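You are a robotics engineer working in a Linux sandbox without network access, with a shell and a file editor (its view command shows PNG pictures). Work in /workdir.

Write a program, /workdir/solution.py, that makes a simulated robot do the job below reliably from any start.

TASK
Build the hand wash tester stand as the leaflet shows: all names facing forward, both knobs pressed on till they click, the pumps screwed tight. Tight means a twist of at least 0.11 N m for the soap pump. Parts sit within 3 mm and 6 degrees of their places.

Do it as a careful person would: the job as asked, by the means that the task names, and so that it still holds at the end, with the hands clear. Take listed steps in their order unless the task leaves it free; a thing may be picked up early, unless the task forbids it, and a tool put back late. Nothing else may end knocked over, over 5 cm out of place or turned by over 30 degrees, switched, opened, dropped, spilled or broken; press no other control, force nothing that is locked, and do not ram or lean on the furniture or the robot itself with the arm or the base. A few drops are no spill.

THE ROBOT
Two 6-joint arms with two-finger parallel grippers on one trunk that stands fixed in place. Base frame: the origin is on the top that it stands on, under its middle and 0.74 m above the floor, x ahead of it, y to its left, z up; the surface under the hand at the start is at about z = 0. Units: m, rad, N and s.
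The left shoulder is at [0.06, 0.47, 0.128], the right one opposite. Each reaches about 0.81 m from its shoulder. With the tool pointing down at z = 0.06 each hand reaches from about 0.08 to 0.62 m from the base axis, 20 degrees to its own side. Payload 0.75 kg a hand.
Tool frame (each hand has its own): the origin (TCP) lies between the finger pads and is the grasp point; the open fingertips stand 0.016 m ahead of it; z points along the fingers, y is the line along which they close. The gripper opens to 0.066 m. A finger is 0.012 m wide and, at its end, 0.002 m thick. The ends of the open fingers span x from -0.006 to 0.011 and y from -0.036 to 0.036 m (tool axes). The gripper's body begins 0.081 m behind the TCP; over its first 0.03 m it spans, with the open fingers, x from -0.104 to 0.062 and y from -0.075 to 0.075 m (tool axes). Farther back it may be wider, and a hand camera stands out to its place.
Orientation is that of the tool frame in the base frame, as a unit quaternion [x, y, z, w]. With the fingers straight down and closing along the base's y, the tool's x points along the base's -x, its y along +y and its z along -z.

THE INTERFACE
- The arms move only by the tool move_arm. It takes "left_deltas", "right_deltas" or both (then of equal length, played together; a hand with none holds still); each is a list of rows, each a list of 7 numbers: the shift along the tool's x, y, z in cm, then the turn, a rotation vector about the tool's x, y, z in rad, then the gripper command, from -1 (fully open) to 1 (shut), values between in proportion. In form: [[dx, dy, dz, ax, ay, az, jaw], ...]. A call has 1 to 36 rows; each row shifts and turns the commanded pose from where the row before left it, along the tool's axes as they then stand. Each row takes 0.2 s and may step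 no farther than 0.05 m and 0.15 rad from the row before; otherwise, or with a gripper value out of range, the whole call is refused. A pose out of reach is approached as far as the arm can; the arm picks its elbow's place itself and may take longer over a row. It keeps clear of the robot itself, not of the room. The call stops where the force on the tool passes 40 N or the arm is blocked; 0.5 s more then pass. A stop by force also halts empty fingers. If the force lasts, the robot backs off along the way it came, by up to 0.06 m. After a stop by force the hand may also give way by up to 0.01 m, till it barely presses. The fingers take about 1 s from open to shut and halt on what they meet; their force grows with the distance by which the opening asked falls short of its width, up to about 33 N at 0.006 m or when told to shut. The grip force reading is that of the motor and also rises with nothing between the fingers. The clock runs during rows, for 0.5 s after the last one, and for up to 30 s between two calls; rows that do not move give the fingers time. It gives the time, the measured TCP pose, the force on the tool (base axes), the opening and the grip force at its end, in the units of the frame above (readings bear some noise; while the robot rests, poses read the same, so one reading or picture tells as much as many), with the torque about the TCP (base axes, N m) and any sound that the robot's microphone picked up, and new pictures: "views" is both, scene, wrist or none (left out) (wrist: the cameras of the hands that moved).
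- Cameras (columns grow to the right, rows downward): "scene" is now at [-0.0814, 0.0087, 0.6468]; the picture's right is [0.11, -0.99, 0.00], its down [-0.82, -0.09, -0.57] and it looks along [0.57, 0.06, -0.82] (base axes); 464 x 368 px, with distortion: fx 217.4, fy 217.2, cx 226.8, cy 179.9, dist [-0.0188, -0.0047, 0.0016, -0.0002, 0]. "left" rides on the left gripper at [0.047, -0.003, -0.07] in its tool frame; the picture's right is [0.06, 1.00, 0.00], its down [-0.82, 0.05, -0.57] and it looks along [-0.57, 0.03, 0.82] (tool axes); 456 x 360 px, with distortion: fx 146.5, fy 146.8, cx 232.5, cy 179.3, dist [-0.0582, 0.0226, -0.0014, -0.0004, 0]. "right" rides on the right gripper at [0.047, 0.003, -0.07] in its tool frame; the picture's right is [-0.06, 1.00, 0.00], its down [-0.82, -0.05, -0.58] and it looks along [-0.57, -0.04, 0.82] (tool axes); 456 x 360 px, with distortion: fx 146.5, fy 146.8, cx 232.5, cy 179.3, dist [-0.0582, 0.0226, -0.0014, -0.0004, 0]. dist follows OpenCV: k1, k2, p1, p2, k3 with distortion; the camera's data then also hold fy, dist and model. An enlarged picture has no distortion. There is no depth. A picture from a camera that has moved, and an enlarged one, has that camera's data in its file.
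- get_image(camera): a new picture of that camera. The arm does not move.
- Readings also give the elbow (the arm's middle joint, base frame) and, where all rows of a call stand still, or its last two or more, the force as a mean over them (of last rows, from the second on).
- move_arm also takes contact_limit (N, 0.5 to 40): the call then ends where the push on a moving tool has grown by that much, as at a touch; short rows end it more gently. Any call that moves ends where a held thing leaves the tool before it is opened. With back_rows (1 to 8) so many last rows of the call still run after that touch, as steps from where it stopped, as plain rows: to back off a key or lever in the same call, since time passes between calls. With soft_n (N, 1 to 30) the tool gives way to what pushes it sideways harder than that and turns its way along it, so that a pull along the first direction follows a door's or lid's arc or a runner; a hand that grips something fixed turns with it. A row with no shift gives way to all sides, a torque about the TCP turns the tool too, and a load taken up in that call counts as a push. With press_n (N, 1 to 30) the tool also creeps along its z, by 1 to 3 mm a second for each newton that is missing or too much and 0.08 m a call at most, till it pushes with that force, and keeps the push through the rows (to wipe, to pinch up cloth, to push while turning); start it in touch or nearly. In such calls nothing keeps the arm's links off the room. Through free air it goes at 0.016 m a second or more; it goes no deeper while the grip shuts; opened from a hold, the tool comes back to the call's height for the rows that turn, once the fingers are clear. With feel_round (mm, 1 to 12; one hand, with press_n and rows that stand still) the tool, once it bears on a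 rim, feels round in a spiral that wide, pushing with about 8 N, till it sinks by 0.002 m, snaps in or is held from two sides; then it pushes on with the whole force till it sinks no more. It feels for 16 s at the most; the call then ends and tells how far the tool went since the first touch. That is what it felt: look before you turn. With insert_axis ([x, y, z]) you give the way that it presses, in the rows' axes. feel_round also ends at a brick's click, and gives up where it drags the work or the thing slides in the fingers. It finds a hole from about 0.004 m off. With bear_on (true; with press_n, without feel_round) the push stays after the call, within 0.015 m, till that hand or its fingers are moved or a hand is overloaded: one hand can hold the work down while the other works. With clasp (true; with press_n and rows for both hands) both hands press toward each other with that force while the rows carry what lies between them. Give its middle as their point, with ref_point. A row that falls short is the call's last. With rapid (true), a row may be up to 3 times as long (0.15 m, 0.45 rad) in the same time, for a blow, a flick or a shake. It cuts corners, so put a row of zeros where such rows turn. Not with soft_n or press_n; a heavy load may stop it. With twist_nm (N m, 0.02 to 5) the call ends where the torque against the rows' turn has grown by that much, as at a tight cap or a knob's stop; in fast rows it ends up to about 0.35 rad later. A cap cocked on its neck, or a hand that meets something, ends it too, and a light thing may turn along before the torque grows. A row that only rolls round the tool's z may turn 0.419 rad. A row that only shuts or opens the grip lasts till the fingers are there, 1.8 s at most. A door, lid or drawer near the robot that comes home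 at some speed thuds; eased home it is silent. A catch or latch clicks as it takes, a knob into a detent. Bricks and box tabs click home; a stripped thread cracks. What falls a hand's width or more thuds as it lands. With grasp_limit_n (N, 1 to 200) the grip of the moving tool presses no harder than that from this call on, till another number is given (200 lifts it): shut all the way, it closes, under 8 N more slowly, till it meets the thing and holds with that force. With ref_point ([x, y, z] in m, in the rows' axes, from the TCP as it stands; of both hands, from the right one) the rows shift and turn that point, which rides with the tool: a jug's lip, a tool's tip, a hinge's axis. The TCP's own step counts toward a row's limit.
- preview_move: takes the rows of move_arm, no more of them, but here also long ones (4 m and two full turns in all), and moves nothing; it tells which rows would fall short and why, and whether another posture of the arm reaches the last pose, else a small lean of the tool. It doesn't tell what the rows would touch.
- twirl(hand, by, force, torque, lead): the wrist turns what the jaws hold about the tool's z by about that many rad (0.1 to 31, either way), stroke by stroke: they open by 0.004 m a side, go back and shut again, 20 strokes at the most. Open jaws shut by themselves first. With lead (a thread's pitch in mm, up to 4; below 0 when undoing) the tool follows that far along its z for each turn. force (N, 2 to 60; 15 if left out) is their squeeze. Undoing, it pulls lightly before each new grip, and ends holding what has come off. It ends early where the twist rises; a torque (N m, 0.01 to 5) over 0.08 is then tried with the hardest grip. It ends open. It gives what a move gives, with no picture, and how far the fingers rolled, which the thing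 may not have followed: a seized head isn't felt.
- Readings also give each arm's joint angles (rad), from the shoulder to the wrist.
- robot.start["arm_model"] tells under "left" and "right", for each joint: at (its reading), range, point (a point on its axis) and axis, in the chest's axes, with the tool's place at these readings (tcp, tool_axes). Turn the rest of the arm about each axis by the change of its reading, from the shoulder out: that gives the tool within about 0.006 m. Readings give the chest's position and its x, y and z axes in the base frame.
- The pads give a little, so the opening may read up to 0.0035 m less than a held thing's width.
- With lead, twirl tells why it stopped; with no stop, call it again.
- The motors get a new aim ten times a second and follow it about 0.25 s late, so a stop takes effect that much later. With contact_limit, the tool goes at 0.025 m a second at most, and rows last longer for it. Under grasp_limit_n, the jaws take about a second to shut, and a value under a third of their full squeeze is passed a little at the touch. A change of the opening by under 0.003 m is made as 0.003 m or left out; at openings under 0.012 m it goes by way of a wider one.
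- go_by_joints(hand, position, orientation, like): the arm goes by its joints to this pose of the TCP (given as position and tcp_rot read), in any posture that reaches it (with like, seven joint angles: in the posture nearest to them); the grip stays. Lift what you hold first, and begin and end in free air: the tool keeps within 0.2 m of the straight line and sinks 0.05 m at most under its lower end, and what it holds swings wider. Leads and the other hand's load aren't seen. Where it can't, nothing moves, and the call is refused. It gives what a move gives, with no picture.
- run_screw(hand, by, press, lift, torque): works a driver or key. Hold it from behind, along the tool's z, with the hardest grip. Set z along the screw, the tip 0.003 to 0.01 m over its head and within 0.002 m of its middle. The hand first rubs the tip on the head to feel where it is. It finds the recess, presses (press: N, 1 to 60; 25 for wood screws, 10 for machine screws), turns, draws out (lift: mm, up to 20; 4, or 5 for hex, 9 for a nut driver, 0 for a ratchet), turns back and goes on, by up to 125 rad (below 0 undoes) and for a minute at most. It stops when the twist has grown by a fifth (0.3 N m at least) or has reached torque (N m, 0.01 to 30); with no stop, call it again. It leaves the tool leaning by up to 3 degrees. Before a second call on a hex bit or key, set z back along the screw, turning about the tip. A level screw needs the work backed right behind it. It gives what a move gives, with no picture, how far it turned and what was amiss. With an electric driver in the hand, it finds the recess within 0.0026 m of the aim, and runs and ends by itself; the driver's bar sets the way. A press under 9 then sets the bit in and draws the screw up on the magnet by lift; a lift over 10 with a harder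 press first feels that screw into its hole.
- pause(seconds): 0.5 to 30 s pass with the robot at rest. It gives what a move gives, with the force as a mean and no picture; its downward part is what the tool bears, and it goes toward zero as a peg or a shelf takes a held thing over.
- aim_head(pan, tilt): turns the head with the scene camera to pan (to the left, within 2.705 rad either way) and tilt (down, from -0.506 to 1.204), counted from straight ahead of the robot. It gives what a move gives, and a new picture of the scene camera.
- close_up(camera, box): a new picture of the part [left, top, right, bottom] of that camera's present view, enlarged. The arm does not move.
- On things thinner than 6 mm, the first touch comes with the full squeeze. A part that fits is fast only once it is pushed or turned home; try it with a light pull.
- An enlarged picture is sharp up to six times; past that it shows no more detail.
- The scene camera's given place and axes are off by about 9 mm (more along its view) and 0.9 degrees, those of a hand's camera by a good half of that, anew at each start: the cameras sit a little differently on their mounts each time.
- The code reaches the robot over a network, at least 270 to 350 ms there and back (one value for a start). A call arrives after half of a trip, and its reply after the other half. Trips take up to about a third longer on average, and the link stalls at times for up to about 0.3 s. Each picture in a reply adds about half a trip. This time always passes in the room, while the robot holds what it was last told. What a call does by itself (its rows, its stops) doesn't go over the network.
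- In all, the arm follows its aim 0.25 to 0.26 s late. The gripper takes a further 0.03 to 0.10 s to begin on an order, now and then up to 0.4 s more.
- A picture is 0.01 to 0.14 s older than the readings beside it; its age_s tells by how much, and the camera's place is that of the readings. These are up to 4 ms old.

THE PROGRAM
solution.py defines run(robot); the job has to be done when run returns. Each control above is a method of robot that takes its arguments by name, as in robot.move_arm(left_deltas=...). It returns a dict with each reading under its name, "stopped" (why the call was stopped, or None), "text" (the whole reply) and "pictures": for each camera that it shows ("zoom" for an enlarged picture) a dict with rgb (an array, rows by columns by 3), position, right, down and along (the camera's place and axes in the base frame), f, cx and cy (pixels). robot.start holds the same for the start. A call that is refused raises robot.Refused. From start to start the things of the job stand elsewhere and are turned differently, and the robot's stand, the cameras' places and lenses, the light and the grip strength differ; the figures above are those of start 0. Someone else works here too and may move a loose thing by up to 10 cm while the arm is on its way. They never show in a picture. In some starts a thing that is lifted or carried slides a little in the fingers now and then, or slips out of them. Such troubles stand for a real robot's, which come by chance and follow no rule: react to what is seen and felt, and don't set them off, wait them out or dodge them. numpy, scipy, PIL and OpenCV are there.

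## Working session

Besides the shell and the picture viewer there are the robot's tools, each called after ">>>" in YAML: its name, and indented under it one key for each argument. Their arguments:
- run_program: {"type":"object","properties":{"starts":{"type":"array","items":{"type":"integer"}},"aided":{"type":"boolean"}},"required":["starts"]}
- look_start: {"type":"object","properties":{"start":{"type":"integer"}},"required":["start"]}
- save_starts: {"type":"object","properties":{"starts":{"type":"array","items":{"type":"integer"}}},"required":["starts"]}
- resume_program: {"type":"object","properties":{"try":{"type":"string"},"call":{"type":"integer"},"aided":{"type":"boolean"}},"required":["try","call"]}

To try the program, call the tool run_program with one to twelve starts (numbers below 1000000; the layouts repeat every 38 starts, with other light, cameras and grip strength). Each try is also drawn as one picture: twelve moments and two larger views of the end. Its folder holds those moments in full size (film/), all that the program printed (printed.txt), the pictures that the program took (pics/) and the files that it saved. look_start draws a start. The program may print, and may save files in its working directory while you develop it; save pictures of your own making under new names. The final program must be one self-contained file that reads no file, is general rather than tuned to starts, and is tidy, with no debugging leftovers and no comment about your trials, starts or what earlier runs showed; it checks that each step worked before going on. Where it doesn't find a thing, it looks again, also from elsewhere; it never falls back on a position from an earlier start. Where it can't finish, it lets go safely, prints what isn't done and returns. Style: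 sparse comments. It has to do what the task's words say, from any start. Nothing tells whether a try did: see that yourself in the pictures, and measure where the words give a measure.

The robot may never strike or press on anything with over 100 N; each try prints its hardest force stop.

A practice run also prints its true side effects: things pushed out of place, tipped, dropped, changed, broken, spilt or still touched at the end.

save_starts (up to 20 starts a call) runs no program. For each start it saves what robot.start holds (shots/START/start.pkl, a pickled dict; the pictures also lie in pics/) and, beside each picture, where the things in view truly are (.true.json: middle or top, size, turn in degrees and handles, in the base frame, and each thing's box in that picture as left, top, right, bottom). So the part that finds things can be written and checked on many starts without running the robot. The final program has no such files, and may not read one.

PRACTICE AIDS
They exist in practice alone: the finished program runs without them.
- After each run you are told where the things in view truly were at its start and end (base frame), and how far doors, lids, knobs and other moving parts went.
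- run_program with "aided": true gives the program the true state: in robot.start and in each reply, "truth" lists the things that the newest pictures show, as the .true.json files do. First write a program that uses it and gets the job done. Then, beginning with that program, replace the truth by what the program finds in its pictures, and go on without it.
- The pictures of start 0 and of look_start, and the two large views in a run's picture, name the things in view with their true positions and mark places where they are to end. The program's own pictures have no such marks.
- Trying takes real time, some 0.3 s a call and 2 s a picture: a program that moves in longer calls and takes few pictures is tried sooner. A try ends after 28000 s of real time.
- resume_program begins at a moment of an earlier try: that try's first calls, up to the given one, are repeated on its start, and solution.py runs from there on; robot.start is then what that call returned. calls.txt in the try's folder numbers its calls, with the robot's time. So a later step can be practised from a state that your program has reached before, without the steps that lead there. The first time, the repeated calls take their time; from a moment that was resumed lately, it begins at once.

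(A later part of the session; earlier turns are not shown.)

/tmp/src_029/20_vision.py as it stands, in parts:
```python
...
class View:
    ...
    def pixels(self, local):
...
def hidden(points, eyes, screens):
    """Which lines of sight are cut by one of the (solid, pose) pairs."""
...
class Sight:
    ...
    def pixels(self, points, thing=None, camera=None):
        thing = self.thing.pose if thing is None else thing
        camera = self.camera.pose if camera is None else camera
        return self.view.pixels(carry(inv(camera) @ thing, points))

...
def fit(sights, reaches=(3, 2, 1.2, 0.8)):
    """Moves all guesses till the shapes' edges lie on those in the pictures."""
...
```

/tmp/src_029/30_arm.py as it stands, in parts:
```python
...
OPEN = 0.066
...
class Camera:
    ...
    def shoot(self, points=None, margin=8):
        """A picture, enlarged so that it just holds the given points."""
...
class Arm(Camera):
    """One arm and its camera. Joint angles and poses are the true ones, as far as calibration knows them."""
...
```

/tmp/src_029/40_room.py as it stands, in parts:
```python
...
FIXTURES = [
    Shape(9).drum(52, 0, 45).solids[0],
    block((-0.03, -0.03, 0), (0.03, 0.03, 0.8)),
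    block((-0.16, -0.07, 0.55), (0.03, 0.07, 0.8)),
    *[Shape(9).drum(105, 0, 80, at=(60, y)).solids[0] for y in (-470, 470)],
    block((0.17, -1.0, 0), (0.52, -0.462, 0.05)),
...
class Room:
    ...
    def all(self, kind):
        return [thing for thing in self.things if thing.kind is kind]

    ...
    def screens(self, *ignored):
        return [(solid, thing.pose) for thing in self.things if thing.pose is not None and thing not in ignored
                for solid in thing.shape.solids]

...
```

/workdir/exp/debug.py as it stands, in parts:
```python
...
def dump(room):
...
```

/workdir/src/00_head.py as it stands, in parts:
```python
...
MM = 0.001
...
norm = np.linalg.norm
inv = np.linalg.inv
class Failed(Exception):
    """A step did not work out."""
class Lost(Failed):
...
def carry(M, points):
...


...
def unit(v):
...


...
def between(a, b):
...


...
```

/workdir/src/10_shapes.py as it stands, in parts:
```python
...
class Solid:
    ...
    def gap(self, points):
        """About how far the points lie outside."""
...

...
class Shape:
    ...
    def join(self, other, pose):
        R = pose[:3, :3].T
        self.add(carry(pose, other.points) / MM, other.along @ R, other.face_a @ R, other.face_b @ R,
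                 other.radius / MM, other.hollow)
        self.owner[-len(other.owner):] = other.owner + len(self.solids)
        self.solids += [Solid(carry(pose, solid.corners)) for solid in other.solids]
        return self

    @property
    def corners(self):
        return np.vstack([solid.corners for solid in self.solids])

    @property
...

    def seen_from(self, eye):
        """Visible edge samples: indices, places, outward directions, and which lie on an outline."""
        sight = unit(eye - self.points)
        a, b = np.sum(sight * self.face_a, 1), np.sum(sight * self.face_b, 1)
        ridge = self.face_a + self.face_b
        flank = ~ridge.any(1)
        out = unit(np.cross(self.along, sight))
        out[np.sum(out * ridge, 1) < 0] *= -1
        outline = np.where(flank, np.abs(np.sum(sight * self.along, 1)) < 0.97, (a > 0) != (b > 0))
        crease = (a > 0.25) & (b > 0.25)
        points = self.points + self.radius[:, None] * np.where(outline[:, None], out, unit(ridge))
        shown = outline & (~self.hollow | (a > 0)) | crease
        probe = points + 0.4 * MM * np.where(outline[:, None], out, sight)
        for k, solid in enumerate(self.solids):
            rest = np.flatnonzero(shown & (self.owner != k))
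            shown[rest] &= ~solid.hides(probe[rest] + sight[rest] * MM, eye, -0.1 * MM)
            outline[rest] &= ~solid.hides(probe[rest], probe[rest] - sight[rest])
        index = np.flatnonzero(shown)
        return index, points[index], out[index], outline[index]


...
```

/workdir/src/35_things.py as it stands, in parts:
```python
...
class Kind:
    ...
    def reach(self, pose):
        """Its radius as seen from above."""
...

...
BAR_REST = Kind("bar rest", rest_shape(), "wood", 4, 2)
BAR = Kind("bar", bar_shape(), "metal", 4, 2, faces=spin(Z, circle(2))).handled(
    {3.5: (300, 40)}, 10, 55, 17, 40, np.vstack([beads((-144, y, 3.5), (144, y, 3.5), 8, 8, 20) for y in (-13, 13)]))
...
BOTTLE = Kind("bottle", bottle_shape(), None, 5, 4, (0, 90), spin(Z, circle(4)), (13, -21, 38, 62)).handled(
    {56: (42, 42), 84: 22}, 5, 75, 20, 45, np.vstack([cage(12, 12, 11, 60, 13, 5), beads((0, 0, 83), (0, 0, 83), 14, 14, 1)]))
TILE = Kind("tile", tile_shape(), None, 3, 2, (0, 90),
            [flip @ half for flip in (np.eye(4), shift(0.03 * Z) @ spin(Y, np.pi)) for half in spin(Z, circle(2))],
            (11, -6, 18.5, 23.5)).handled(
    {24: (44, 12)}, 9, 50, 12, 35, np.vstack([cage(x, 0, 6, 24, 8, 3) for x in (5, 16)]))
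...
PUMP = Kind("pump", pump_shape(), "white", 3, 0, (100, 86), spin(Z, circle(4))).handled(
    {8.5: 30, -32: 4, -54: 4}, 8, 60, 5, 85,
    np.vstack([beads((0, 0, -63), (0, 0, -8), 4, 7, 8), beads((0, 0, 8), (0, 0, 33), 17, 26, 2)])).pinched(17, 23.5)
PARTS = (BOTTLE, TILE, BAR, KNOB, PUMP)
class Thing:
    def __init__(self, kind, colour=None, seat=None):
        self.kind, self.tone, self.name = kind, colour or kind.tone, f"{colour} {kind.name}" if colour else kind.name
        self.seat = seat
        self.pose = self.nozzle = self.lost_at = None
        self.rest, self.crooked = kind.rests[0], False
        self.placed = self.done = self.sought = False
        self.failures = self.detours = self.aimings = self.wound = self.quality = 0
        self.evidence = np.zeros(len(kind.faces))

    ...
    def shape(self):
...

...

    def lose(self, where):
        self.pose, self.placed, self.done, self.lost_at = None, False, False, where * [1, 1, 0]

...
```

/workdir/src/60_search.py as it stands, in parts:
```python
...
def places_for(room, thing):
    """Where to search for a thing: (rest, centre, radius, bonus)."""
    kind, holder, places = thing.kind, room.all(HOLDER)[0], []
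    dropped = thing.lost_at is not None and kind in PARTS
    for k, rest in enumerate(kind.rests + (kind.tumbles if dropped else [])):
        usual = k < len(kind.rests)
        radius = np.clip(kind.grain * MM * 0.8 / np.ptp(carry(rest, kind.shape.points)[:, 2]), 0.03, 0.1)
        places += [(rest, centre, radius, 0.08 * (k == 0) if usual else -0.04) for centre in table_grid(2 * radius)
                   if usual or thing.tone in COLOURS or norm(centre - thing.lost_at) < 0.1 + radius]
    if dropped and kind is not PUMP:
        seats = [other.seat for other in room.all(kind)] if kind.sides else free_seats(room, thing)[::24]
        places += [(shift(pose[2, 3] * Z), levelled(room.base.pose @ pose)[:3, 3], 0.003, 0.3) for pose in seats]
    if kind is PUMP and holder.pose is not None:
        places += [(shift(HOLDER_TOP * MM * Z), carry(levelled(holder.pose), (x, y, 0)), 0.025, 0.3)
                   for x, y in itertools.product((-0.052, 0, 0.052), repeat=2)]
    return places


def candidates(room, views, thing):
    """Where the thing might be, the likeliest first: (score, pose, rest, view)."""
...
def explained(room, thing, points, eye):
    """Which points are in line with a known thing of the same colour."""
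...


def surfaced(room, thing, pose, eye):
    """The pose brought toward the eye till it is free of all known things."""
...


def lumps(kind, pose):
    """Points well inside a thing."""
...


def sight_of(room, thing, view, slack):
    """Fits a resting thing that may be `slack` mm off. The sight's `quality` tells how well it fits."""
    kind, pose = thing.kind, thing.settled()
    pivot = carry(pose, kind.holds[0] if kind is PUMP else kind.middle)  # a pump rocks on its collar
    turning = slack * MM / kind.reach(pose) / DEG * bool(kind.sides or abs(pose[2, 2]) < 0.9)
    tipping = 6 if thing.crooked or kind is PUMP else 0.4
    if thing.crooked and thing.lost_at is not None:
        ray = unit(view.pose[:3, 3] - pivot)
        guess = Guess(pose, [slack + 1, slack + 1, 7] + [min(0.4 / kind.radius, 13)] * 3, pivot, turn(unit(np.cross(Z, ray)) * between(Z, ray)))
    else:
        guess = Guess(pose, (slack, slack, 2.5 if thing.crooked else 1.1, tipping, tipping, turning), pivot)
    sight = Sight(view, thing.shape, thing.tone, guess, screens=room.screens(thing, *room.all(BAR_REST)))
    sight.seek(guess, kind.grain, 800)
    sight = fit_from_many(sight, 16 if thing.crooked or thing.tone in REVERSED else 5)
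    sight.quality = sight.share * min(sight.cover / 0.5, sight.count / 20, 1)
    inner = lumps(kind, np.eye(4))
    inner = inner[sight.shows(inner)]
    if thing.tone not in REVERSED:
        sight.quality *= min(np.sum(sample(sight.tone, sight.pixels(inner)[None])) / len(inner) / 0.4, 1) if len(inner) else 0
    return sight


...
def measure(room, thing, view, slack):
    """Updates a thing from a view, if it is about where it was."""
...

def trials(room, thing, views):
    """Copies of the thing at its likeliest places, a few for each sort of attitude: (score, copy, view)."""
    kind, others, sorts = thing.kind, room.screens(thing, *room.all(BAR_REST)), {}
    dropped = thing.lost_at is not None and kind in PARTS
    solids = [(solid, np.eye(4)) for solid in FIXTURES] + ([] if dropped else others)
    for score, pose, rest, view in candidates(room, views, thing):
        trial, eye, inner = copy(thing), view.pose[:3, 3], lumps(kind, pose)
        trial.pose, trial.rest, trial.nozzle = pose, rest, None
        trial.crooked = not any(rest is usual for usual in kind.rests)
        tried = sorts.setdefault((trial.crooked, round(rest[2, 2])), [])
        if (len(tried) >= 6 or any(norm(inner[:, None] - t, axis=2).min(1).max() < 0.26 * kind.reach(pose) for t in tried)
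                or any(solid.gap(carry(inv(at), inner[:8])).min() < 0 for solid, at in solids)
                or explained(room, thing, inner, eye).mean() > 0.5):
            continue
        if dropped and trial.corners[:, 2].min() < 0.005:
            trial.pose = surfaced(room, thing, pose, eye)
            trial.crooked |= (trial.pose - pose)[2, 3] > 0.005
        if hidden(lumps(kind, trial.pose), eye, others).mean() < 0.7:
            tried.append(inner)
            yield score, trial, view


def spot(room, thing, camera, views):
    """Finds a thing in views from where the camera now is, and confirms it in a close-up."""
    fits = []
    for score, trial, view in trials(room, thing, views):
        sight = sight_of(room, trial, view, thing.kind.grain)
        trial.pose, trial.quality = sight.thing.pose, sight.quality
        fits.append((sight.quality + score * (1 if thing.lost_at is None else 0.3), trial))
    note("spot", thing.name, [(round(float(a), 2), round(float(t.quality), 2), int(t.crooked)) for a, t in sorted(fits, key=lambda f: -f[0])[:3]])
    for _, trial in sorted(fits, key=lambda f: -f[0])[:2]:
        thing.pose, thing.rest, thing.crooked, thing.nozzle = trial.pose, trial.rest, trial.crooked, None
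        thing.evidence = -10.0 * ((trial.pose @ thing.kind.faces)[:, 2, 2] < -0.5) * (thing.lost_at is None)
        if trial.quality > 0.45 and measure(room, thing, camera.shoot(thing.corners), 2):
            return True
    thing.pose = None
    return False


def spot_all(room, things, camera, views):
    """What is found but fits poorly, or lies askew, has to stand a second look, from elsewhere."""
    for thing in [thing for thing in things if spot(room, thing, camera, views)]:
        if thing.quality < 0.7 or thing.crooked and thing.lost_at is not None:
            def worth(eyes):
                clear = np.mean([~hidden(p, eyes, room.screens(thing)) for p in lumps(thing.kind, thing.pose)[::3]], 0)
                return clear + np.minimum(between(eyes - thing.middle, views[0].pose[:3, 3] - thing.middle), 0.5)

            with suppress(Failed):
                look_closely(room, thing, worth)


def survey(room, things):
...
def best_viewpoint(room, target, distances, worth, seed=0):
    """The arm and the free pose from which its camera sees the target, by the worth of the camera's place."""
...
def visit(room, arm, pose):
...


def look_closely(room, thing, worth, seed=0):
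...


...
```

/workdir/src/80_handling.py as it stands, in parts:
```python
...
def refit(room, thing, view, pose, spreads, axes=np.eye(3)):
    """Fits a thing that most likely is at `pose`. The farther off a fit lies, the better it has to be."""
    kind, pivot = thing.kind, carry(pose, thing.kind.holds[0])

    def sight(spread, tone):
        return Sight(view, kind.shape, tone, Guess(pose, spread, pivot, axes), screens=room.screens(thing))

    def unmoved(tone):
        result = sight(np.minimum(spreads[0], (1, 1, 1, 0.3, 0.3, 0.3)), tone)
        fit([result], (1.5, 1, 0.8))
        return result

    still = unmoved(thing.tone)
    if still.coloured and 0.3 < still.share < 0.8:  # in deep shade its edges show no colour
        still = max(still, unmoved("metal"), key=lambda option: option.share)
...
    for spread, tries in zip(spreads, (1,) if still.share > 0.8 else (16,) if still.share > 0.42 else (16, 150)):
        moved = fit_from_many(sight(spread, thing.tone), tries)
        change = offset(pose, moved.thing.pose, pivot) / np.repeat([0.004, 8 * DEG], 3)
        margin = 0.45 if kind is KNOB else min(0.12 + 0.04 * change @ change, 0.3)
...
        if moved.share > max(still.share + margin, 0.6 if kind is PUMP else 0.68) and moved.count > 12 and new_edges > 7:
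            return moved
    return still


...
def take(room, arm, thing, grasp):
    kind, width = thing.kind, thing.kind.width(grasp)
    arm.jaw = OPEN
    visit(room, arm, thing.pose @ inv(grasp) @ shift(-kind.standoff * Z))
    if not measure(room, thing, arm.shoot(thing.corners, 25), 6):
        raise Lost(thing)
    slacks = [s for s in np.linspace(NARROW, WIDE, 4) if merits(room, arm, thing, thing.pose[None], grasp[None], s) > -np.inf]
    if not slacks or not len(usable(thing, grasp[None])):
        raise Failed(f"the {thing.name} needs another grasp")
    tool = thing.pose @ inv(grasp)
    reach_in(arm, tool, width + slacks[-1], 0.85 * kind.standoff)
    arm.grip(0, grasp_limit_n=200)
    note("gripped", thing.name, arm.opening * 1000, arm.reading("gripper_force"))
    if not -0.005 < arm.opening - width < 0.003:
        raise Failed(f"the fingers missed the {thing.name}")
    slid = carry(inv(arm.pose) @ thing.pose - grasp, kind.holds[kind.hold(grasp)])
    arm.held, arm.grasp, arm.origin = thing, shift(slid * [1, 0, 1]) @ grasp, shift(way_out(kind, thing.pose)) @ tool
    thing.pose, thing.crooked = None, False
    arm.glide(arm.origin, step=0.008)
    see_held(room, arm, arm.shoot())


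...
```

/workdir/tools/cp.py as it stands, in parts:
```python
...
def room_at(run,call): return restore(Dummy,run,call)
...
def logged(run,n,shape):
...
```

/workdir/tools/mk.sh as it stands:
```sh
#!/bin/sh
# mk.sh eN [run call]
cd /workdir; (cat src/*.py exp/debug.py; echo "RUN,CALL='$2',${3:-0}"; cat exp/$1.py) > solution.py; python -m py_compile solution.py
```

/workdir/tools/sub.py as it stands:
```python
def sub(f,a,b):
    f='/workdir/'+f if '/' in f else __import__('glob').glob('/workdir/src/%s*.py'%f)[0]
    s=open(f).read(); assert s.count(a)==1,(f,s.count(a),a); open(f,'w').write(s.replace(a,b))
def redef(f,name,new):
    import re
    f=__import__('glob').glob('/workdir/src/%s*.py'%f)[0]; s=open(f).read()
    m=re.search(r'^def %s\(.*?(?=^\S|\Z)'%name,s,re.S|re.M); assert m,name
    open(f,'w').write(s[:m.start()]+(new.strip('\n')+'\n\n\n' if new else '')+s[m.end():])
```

```bash
cd /workdir; cat > /tmp/ed6.py <<'E'
exec(open('/workdir/tools/sub.py').read())
sub('80','''        apart = norm(moved.pixels(moved.points)[moved.good, None] - still.pixels(still.points), axis=2)
        new_edges = np.sum(apart.min(1, initial=9) > 2.5)
''','''        new_edges = np.sum(norm(moved.pixels(moved.points)[moved.good, None] - old_edges, axis=2).min(1) > 2.5)
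''')
sub('80','''    for spread, tries in zip(spreads,''','''    old_edges = still.pixels(np.vstack([still.points, kind.shape.ridges]))
    for spread, tries in zip(spreads,''')
sub('10','''    def seen_from(self, eye):''','''    @property
    def ridges(self):
        return self.points + self.radius[:, None] * unit(self.face_a + self.face_b)

    def seen_from(self, eye):''')
E
python /tmp/ed6.py; sed -i 's/^for n in (115,147,172):/for n in (115,147):\n    v=logged(run,n,TILE.shape).view; t.pose=None\n    for sc,tr,vv in trials(room,t,[v]):\n        s=sight_of(room,tr,v,3)\n        if s.quality>.85: print(round(sc,2),round(s.quality,2),round(s.score,2),s.count,s.good.sum(),round(s.cover,2),carry(s.thing.pose,TILE.middle)*1000,s.thing.pose[2,:3])\n    print()\nfor n in ():/' /tmp/d.py; python /tmp/d.py
```

```text
0.82 0.88 0.91 28 32 0.49 [342.27 149.42  28.42] [-0.01  0.13  0.99]
0.71 1.0 1.0 69 73 0.91 [341.2  143.49  31.7 ] [0.68 0.26 0.69]
0.69 0.96 0.96 46 46 1.0 [339.48 150.63  42.39] [ 0.6   0.49 -0.63]
0.65 0.88 0.88 44 48 0.9 [341.64 144.29  33.69] [ 0.67 -0.27 -0.69]
0.63 0.99 0.99 70 74 0.94 [341.53 144.41  32.93] [ 0.69 -0.26 -0.68]
0.61 0.97 0.97 68 72 0.92 [341.25 143.19  31.71] [0.66 0.25 0.71]
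0.61 1.0 0.94 34 34 0.65 [345.36 151.71  46.64] [0.72 0.28 0.64]
0.59 0.89 0.89 34 34 0.72 [343.96 157.04  43.07] [ 0.3  -0.24  0.93]
0.56 1.0 1.0 59 63 0.79 [341.99 152.96  33.88] [ 0.88  0.24 -0.41]
0.53 1.0 1.0 58 62 0.78 [341.99 152.74  33.81] [ 0.9  -0.24  0.36]
0.48 0.97 0.97 68 72 0.92 [341.37 143.11  31.91] [ 0.65 -0.24 -0.72]
0.48 0.88 0.88 28 32 0.51 [344.52 154.05  35.54] [0.04 0.11 0.99]
0.46 1.0 0.99 49 52 0.9 [341.77 145.13  33.81] [ 0.71 -0.26 -0.66]
0.44 0.99 0.99 68 72 0.91 [341.26 143.17  31.64] [0.67 0.25 0.7 ]
0.43 0.87 0.86 40 43 0.62 [345.79 159.68  49.74] [ 0.97 -0.23 -0.06]
0.39 0.94 0.95 67 71 0.94 [341.17 147.9   30.96] [0.44 0.24 0.86]

0.94 1.0 1.0 31 31 0.51 [348.33 152.4   28.35] [-0.03 -0.17  0.98]
0.77 0.96 0.96 45 45 0.78 [343.03 150.41  35.3 ] [0.2  0.08 0.98]
0.76 0.97 0.94 59 60 0.9 [348.76 157.23  31.43] [ 0.59 -0.26 -0.77]
0.75 0.86 0.87 50 54 0.9 [348.23 151.91  29.13] [-0.09 -0.18  0.98]
0.75 0.87 0.88 55 59 0.9 [348.97 156.91  31.5 ] [ 0.62 -0.28 -0.73]
0.75 0.96 0.96 46 46 1.0 [352.1  152.38  32.41] [ 0.08 -0.5   0.86]
0.74 0.96 0.96 52 56 0.89 [348.95 156.83  31.27] [0.63 0.27 0.73]
0.73 0.94 0.94 45 45 1.0 [351.53 157.25  34.21] [ 0.54  0.46 -0.71]
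0.7 0.98 0.98 42 46 0.7 [349.37 153.17  29.69] [ 0.95 -0.27  0.18]
0.63 0.86 0.87 50 54 0.9 [348.23 151.91  29.13] [-0.09 -0.18  0.98]
0.63 0.9 0.9 35 39 0.6 [347.1  148.82  35.79] [-0.21  0.25 -0.95]
0.6 0.94 0.94 48 48 0.84 [348.39 153.65  29.82] [ 0.25  0.2  -0.95]
0.58 0.93 0.93 51 55 0.88 [349.91 152.63  27.94] [-0.09  0.27 -0.96]
0.57 0.89 0.89 42 42 0.74 [348.66 156.25  28.09] [ 0.08 -0.19  0.98]
0.53 0.87 0.88 47 51 0.88 [349.11 156.49  31.38] [ 0.66 -0.29 -0.7 ]
0.49 0.98 0.98 46 50 0.72 [349.11 152.58  30.09] [ 0.94 -0.26  0.23]
0.47 1.0 1.0 47 51 0.72 [349.62 153.01  28.97] [ 0.93  0.27 -0.25]
0.41 0.86 0.86 50 53 0.9 [348.71 156.09  32.34] [0.68 0.28 0.68]
0.41 1.0 0.99 59 62 0.82 [349.52 152.48  28.7 ] [-0.25 -0.26  0.93]
0.41 0.97 1.0 28 28 0.49 [348.11 151.48  31.1 ] [ 0.   -0.22  0.98]

[344.51 151.    31.8 ]
029_start40 95 purple tile 0.98 [-1.  1. -8.] -> 0.71 [ 0. -0.  0.]
029_start40 98 purple tile 1.00 [0. 1. 9.] -> 1.00 [0. 1. 9.]
029_start40 99 purple tile 0.98 [-1.  1. -8.] -> 0.80 [ 0.  0. -0.]
026_start2 103 green tile 0.68 [ -1.   1. -19.] -> 0.57 [ 0.  0. -0.]
026_start2 106 green tile 1.00 [ 2. -2. 17.] -> 1.00 [ 2. -2. 17.]
026_start2 47 yellow bottle 0.98 [0. 5. 0.] -> 0.98 [0. 5. 0.]
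026_start2 58 pink bottle 0.96 [ 1.  4. -1.] -> 0.96 [ 1.  4. -1.]
026_start7 146 bar 0.89 [-0. -1. -5.] -> 0.86 [-0. -1. -5.]
028_start41 138 bar 0.87 [ 0. -1. -3.] -> 0.87 [ 0. -1. -3.]
028_start8 216 pump 0.70 [  3.  -3. -50.] -> 0.70 [  3.  -3. -50.]
028_start8 213 pump 0.81 [ 3.  4. 12.] -> 0.50 [-1.  0.  0.]
```

```bash
cd /workdir; cat > /tmp/ed7.py <<'E'
exec(open('/workdir/tools/sub.py').read())
sub('80','''        if moved.share > max(still.share + margin, 0.6 if kind is PUMP else 0.68) and moved.count > 12 and new_edges > 7:
''','''        if moved.share > max(still.share + margin, 0.6 if kind is PUMP else 0.68) and (new_edges if kind is TILE else moved.count) > 10:
''')
sub('35','self.rest, self.crooked = kind.rests[0], False\n        self.placed = self.done = self.sought = False','self.rest = kind.rests[0]\n        self.crooked = self.tumbled = self.placed = self.done = self.sought = False')
sub('35','''    def lose(self, where):''','''    @property
    def dropped(self):
        return self.lost_at is not None and self.kind in PARTS

    def adopt(self, trial):
        self.pose, self.rest, self.crooked, self.tumbled, self.nozzle = trial.pose, trial.rest, trial.crooked, trial.tumbled, None
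        self.evidence = -10.0 * ((self.pose @ self.kind.faces)[:, 2, 2] < -0.5) * (not self.dropped)

    def lose(self, where):''')
sub('60','''[]
    dropped = thing.lost_at is not None and kind in PARTS
    for k, rest in enumerate(kind.rests + (kind.tumbles if dropped else [])):''','''[]
    for k, rest in enumerate(kind.rests + (kind.tumbles if thing.dropped else [])):''')
sub('60','    if dropped and kind is not PUMP:','    if thing.dropped and kind is not PUMP:')
sub('60','    if thing.crooked and thing.lost_at is not None:\n        ray','    if thing.tumbled:\n        ray')
redef('60','trials','''def trials(room, thing, views):
    """Copies of the thing at its likeliest places, a few for each sort of attitude: (score, copy, view)."""
    kind, others, sorts = thing.kind, room.screens(thing, *room.all(BAR_REST)), {}
    solids = [(solid, np.eye(4)) for solid in FIXTURES] + ([] if thing.dropped else others)
    for score, pose, rest, view in candidates(room, views, thing):
        trial, eye, inner = copy(thing), view.pose[:3, 3], lumps(kind, pose)
        trial.pose, trial.rest, trial.nozzle = pose, rest, None
        trial.tumbled = any(rest is tumble for tumble in kind.tumbles)
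        tried = sorts.setdefault((trial.tumbled, round(rest[2, 2])), [])
        if (len(tried) >= 6 or any(norm(inner[:, None] - t, axis=2).min(1).max() < 0.26 * kind.reach(pose) for t in tried)
                or any(solid.gap(carry(inv(at), inner[:8])).min() < 0 for solid, at in solids)
                or explained(room, thing, inner, eye).mean() > 0.5):
            continue
        if thing.dropped and trial.corners[:, 2].min() < 0.005:
            trial.pose = surfaced(room, thing, pose, eye)
            trial.tumbled |= (trial.pose - pose)[2, 3] > 0.005
        trial.crooked = trial.tumbled or kind is PUMP and rest[2, 2] > 0.9
        if hidden(lumps(kind, trial.pose), eye, others).mean() < 0.7:
            tried.append(inner)
            yield score, trial, view
''')
redef('60','spot','''def spot(room, thing, camera, views):
    """Finds a thing in views from where the camera now is, and confirms it in a close-up. Returns the rival fits."""
    fits = []
    for score, trial, view in trials(room, thing, views):
        sight = sight_of(room, trial, view, thing.kind.grain)
        trial.pose = sight.thing.pose
        fits.append((sight.quality + score * (0.3 if thing.dropped else 1) - 0.15 * trial.tumbled, trial, sight))
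    fits = [(trial, sight) for _, trial, sight in sorted(fits, key=lambda f: -f[0]) if sight.quality > 0.45 + 0.15 * trial.tumbled]
    note("spot", thing.name, [(round(float(s.quality), 2), int(t.tumbled)) for t, s in fits[:3]])
    for trial, _ in fits[:2]:
        thing.adopt(trial)
        if measure(room, thing, camera.shoot(thing.corners), 2):
            return [(rival, sight) for rival, sight in fits if norm(rival.middle - thing.middle) < 0.05][:12]
    thing.pose = None
    return []


def decide(room, thing, rivals, view):
    """One view leaves the pose of a fallen thing in doubt: takes the fit that also holds in a second one."""
    thing.pose = None
    for trial, first in rivals:
        second = sight_of(room, trial, view, 4)
        first.thing = second.thing
        fit([first, second])
        trial.pose, trial.quality = second.thing.pose, first.share * second.share * min(second.count / 20, 1) - 0.15 * trial.tumbled
    thing.adopt(max((trial for trial, _ in rivals), key=lambda trial: trial.quality))
    note("decided", thing.name, thing.tumbled, sorted(round(float(t.quality), 2) for t, _ in rivals)[-4:], thing.middle / MM, thing.pose[2, :3])
    thing.tumbled = False
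''')
redef('60','spot_all','''def spot_all(room, things, camera, views):
    """What is found but fits poorly, or seems to have fallen, has to stand a second look, from elsewhere."""
    for thing, rivals in [(thing, spot(room, thing, camera, views)) for thing in things]:
        if rivals and (thing.quality < 0.7 or thing.tumbled):
            def worth(eyes):
                clear = np.mean([~hidden(p, eyes, room.screens(thing)) for p in lumps(thing.kind, thing.pose)[::3]], 0)
                return clear + np.minimum(between(eyes - thing.middle, views[0].pose[:3, 3] - thing.middle), 0.6)

            with suppress(Failed):
                look_closely(room, thing, worth, thing.failures, rivals if thing.dropped else ())
''')
redef('60','look_closely','''def look_closely(room, thing, worth, seed, rivals=()):
    arm, pose = best_viewpoint(room, thing.middle, (0.17, 0.4), lambda eyes: worth(eyes) - norm(eyes - thing.middle, axis=1), seed)
    visit(room, arm, pose)
    view = arm.shoot(thing.corners, 20 if rivals else 8)
    if rivals:
        decide(room, thing, rivals, view)
    if not measure(room, thing, view, 4):
        raise Lost(thing)
''')
sub('80','thing.pose, thing.crooked = None, False','thing.pose, thing.crooked, thing.tumbled = None, False, False')
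E
python /tmp/ed7.py
cat > /tmp/d.py <<'E'
exec(open('/workdir/tools/cp.py').read())
run='029_start52'; room=room_at(run,324)
def note(*a,show=None): print(*a)
t=room.all(TILE)[3]; t.lose(np.array([.34,.15,0]))
for n,m in ((115,147),(147,115),(115,172)):
    v=logged(run,n,TILE.shape).view; t.pose=None; t0=time.time()
    class C: shoot=lambda *a: v
    r=spot(room,t,C,[v]); print(t.middle*1000,t.pose[2,:3],time.time()-t0)
    decide(room,t,r,logged(run,m,TILE.shape).view)
E
python /tmp/d.py
cat > exp/drop.py <<'E'
# practice only: lets things go at random to exercise the recovery
_send=Arm.send; DROPS={}; _rng=np.random.default_rng(int(''.join(c for c in os.getcwd() if c.isdigit())[-6:] or 1))
CHANCE={'bottle':.07,'tile':.09,'bar':.12,'knob':.08,'pump':.07}
def send(self,aims,**k):
    t=self.held
    if t and not t.placed and not k and len(aims)>4 and self.jaw==0 and id(t) not in DROPS and _rng.random()<CHANCE[t.kind.name]:
        DROPS[id(t)]=1; n=_rng.integers(2,len(aims)); _send(self,aims[:n]); self.jaw=min(self.opening+.01,OPEN); _send(self,[self.aim]*4); self.jaw=0
        note('DROP',t.name,self.pose[:3,3]*1000)
        raise Failed('test drop')
    return _send(self,aims,**k)
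Arm.send=send
_spot=spot; _k=[0]
def spot(room,thing,camera,views):
    if thing.dropped:
        _k[0]+=1
        pickle.dump(dict(i=room.things.index(thing),things=[{k:v for k,v in t.__dict__.items() if k!='kind'} for t in room.things],truth=TRUTH.get('now'),
          views=[dict(raw=dict(v.raw,rgb=cv2.imencode('.png',v.raw['rgb'])[1]),pose=v.pose,fingers=[(x.corners,p) for x,p in v.fingers]) for v in views]),open('spot_%d_%d.pkl'%(_now[0],_k[0]),'wb'))
    return _spot(room,thing,camera,views)
_next=next_thing
def next_thing(room):
    t=_next(room)
    if t and t.failures>5 and not room.bearer:
        note('GIVEUP',t.name); print('GIVEUP',t.name); t.done=True; t.lost_at=None
        if t.kind in (BOTTLE,BAR): return None
        room.things.remove(t); return next_thing(room)
    return t if time.time()-_t0<5400 else None
E
tools/mk.sh drop
```

```text
spot purple tile [(0.86, 0), (1.0, 1), (1.0, 1)]
measure purple tile 0.8378378378378378 0.55 [ 0.12  0.28  0.39  0.01 -0.01 -0.04]
[344.55 151.09  30.86] [0. 0. 1.] 9.453269720077515
decided purple tile False [0.47, 0.62, 0.62, 0.71] [344.92 151.12  31.95] [-0.  0.  1.]
spot purple tile [(0.85, 0), (0.97, 1), (0.96, 1)]
measure purple tile 0.8484848484848485 0.5263157894736842 [-0.04 -0.05  0.11 -0.01  0.01 -0.01]
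[345.25 151.12  31.08] [ 0. -0.  1.] 9.449921369552612
decided purple tile False [0.67, 0.67, 0.69, 0.69] [344.92 151.11  31.95] [-0.  0.  1.]
spot purple tile [(0.86, 0), (1.0, 1), (1.0, 1)]
measure purple tile 0.8378378378378378 0.55 [ 0.12  0.28  0.39  0.01 -0.01 -0.04]
[344.55 151.09  30.86] [0. 0. 1.] 9.440504312515259
decided purple tile False [0.62, 0.81, 0.81, 0.81] [344.81 151.22  31.37] [0. 0. 1.]
```

```bash
cd /workdir; ls; wc -l src/*.py solution.py; cat tools/mk.sh; cat exp/drop.py
```

```text
__pycache__
bak
exp
pics
runs
shots
solution.py
src
start0
tools
view
    97 src/00_head.py
   209 src/10_shapes.py
   267 src/20_vision.py
   235 src/30_arm.py
   140 src/35_things.py
   140 src/40_room.py
   110 src/50_calibration.py
   419 src/60_search.py
   139 src/70_plan.py
   271 src/80_handling.py
   134 src/85_screwing.py
    93 src/90_job.py
  2339 solution.py
  4593 total
#!/bin/sh
# mk.sh eN [run call]
cd /workdir; (cat src/*.py exp/debug.py; echo "RUN,CALL='$2',${3:-0}"; cat exp/$1.py) > solution.py; python -m py_compile solution.py
# practice only: lets things go at random to exercise the recovery
_send=Arm.send; DROPS={}; _rng=np.random.default_rng(int(''.join(c for c in os.getcwd() if c.isdigit())[-6:] or 1))
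CHANCE={'bottle':.07,'tile':.09,'bar':.12,'knob':.08,'pump':.07}
def send(self,aims,**k):
    t=self.held
    if t and not t.placed and not k and len(aims)>4 and self.jaw==0 and id(t) not in DROPS and _rng.random()<CHANCE[t.kind.name]:
        DROPS[id(t)]=1; n=_rng.integers(2,len(aims)); _send(self,aims[:n]); self.jaw=min(self.opening+.01,OPEN); _send(self,[self.aim]*4); self.jaw=0
        note('DROP',t.name,self.pose[:3,3]*1000)
        raise Failed('test drop')
    return _send(self,aims,**k)
Arm.send=send
_spot=spot; _k=[0]
def spot(room,thing,camera,views):
    if thing.dropped:
        _k[0]+=1
        pickle.dump(dict(i=room.things.index(thing),things=[{k:v for k,v in t.__dict__.items() if k!='kind'} for t in room.things],truth=TRUTH.get('now'),
          views=[dict(raw=dict(v.raw,rgb=cv2.imencode('.png',v.raw['rgb'])[1]),pose=v.pose,fingers=[(x.corners,p) for x,p in v.fingers]) for v in views]),open('spot_%d_%d.pkl'%(_now[0],_k[0]),'wb'))
    return _spot(room,thing,camera,views)
_next=next_thing
def next_thing(room):
    t=_next(room)
    if t and t.failures>5 and not room.bearer:
        note('GIVEUP',t.name); print('GIVEUP',t.name); t.done=True; t.lost_at=None
        if t.kind in (BOTTLE,BAR): return None
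        room.things.remove(t); return next_thing(room)
    return t if time.time()-_t0<5400 else None
```

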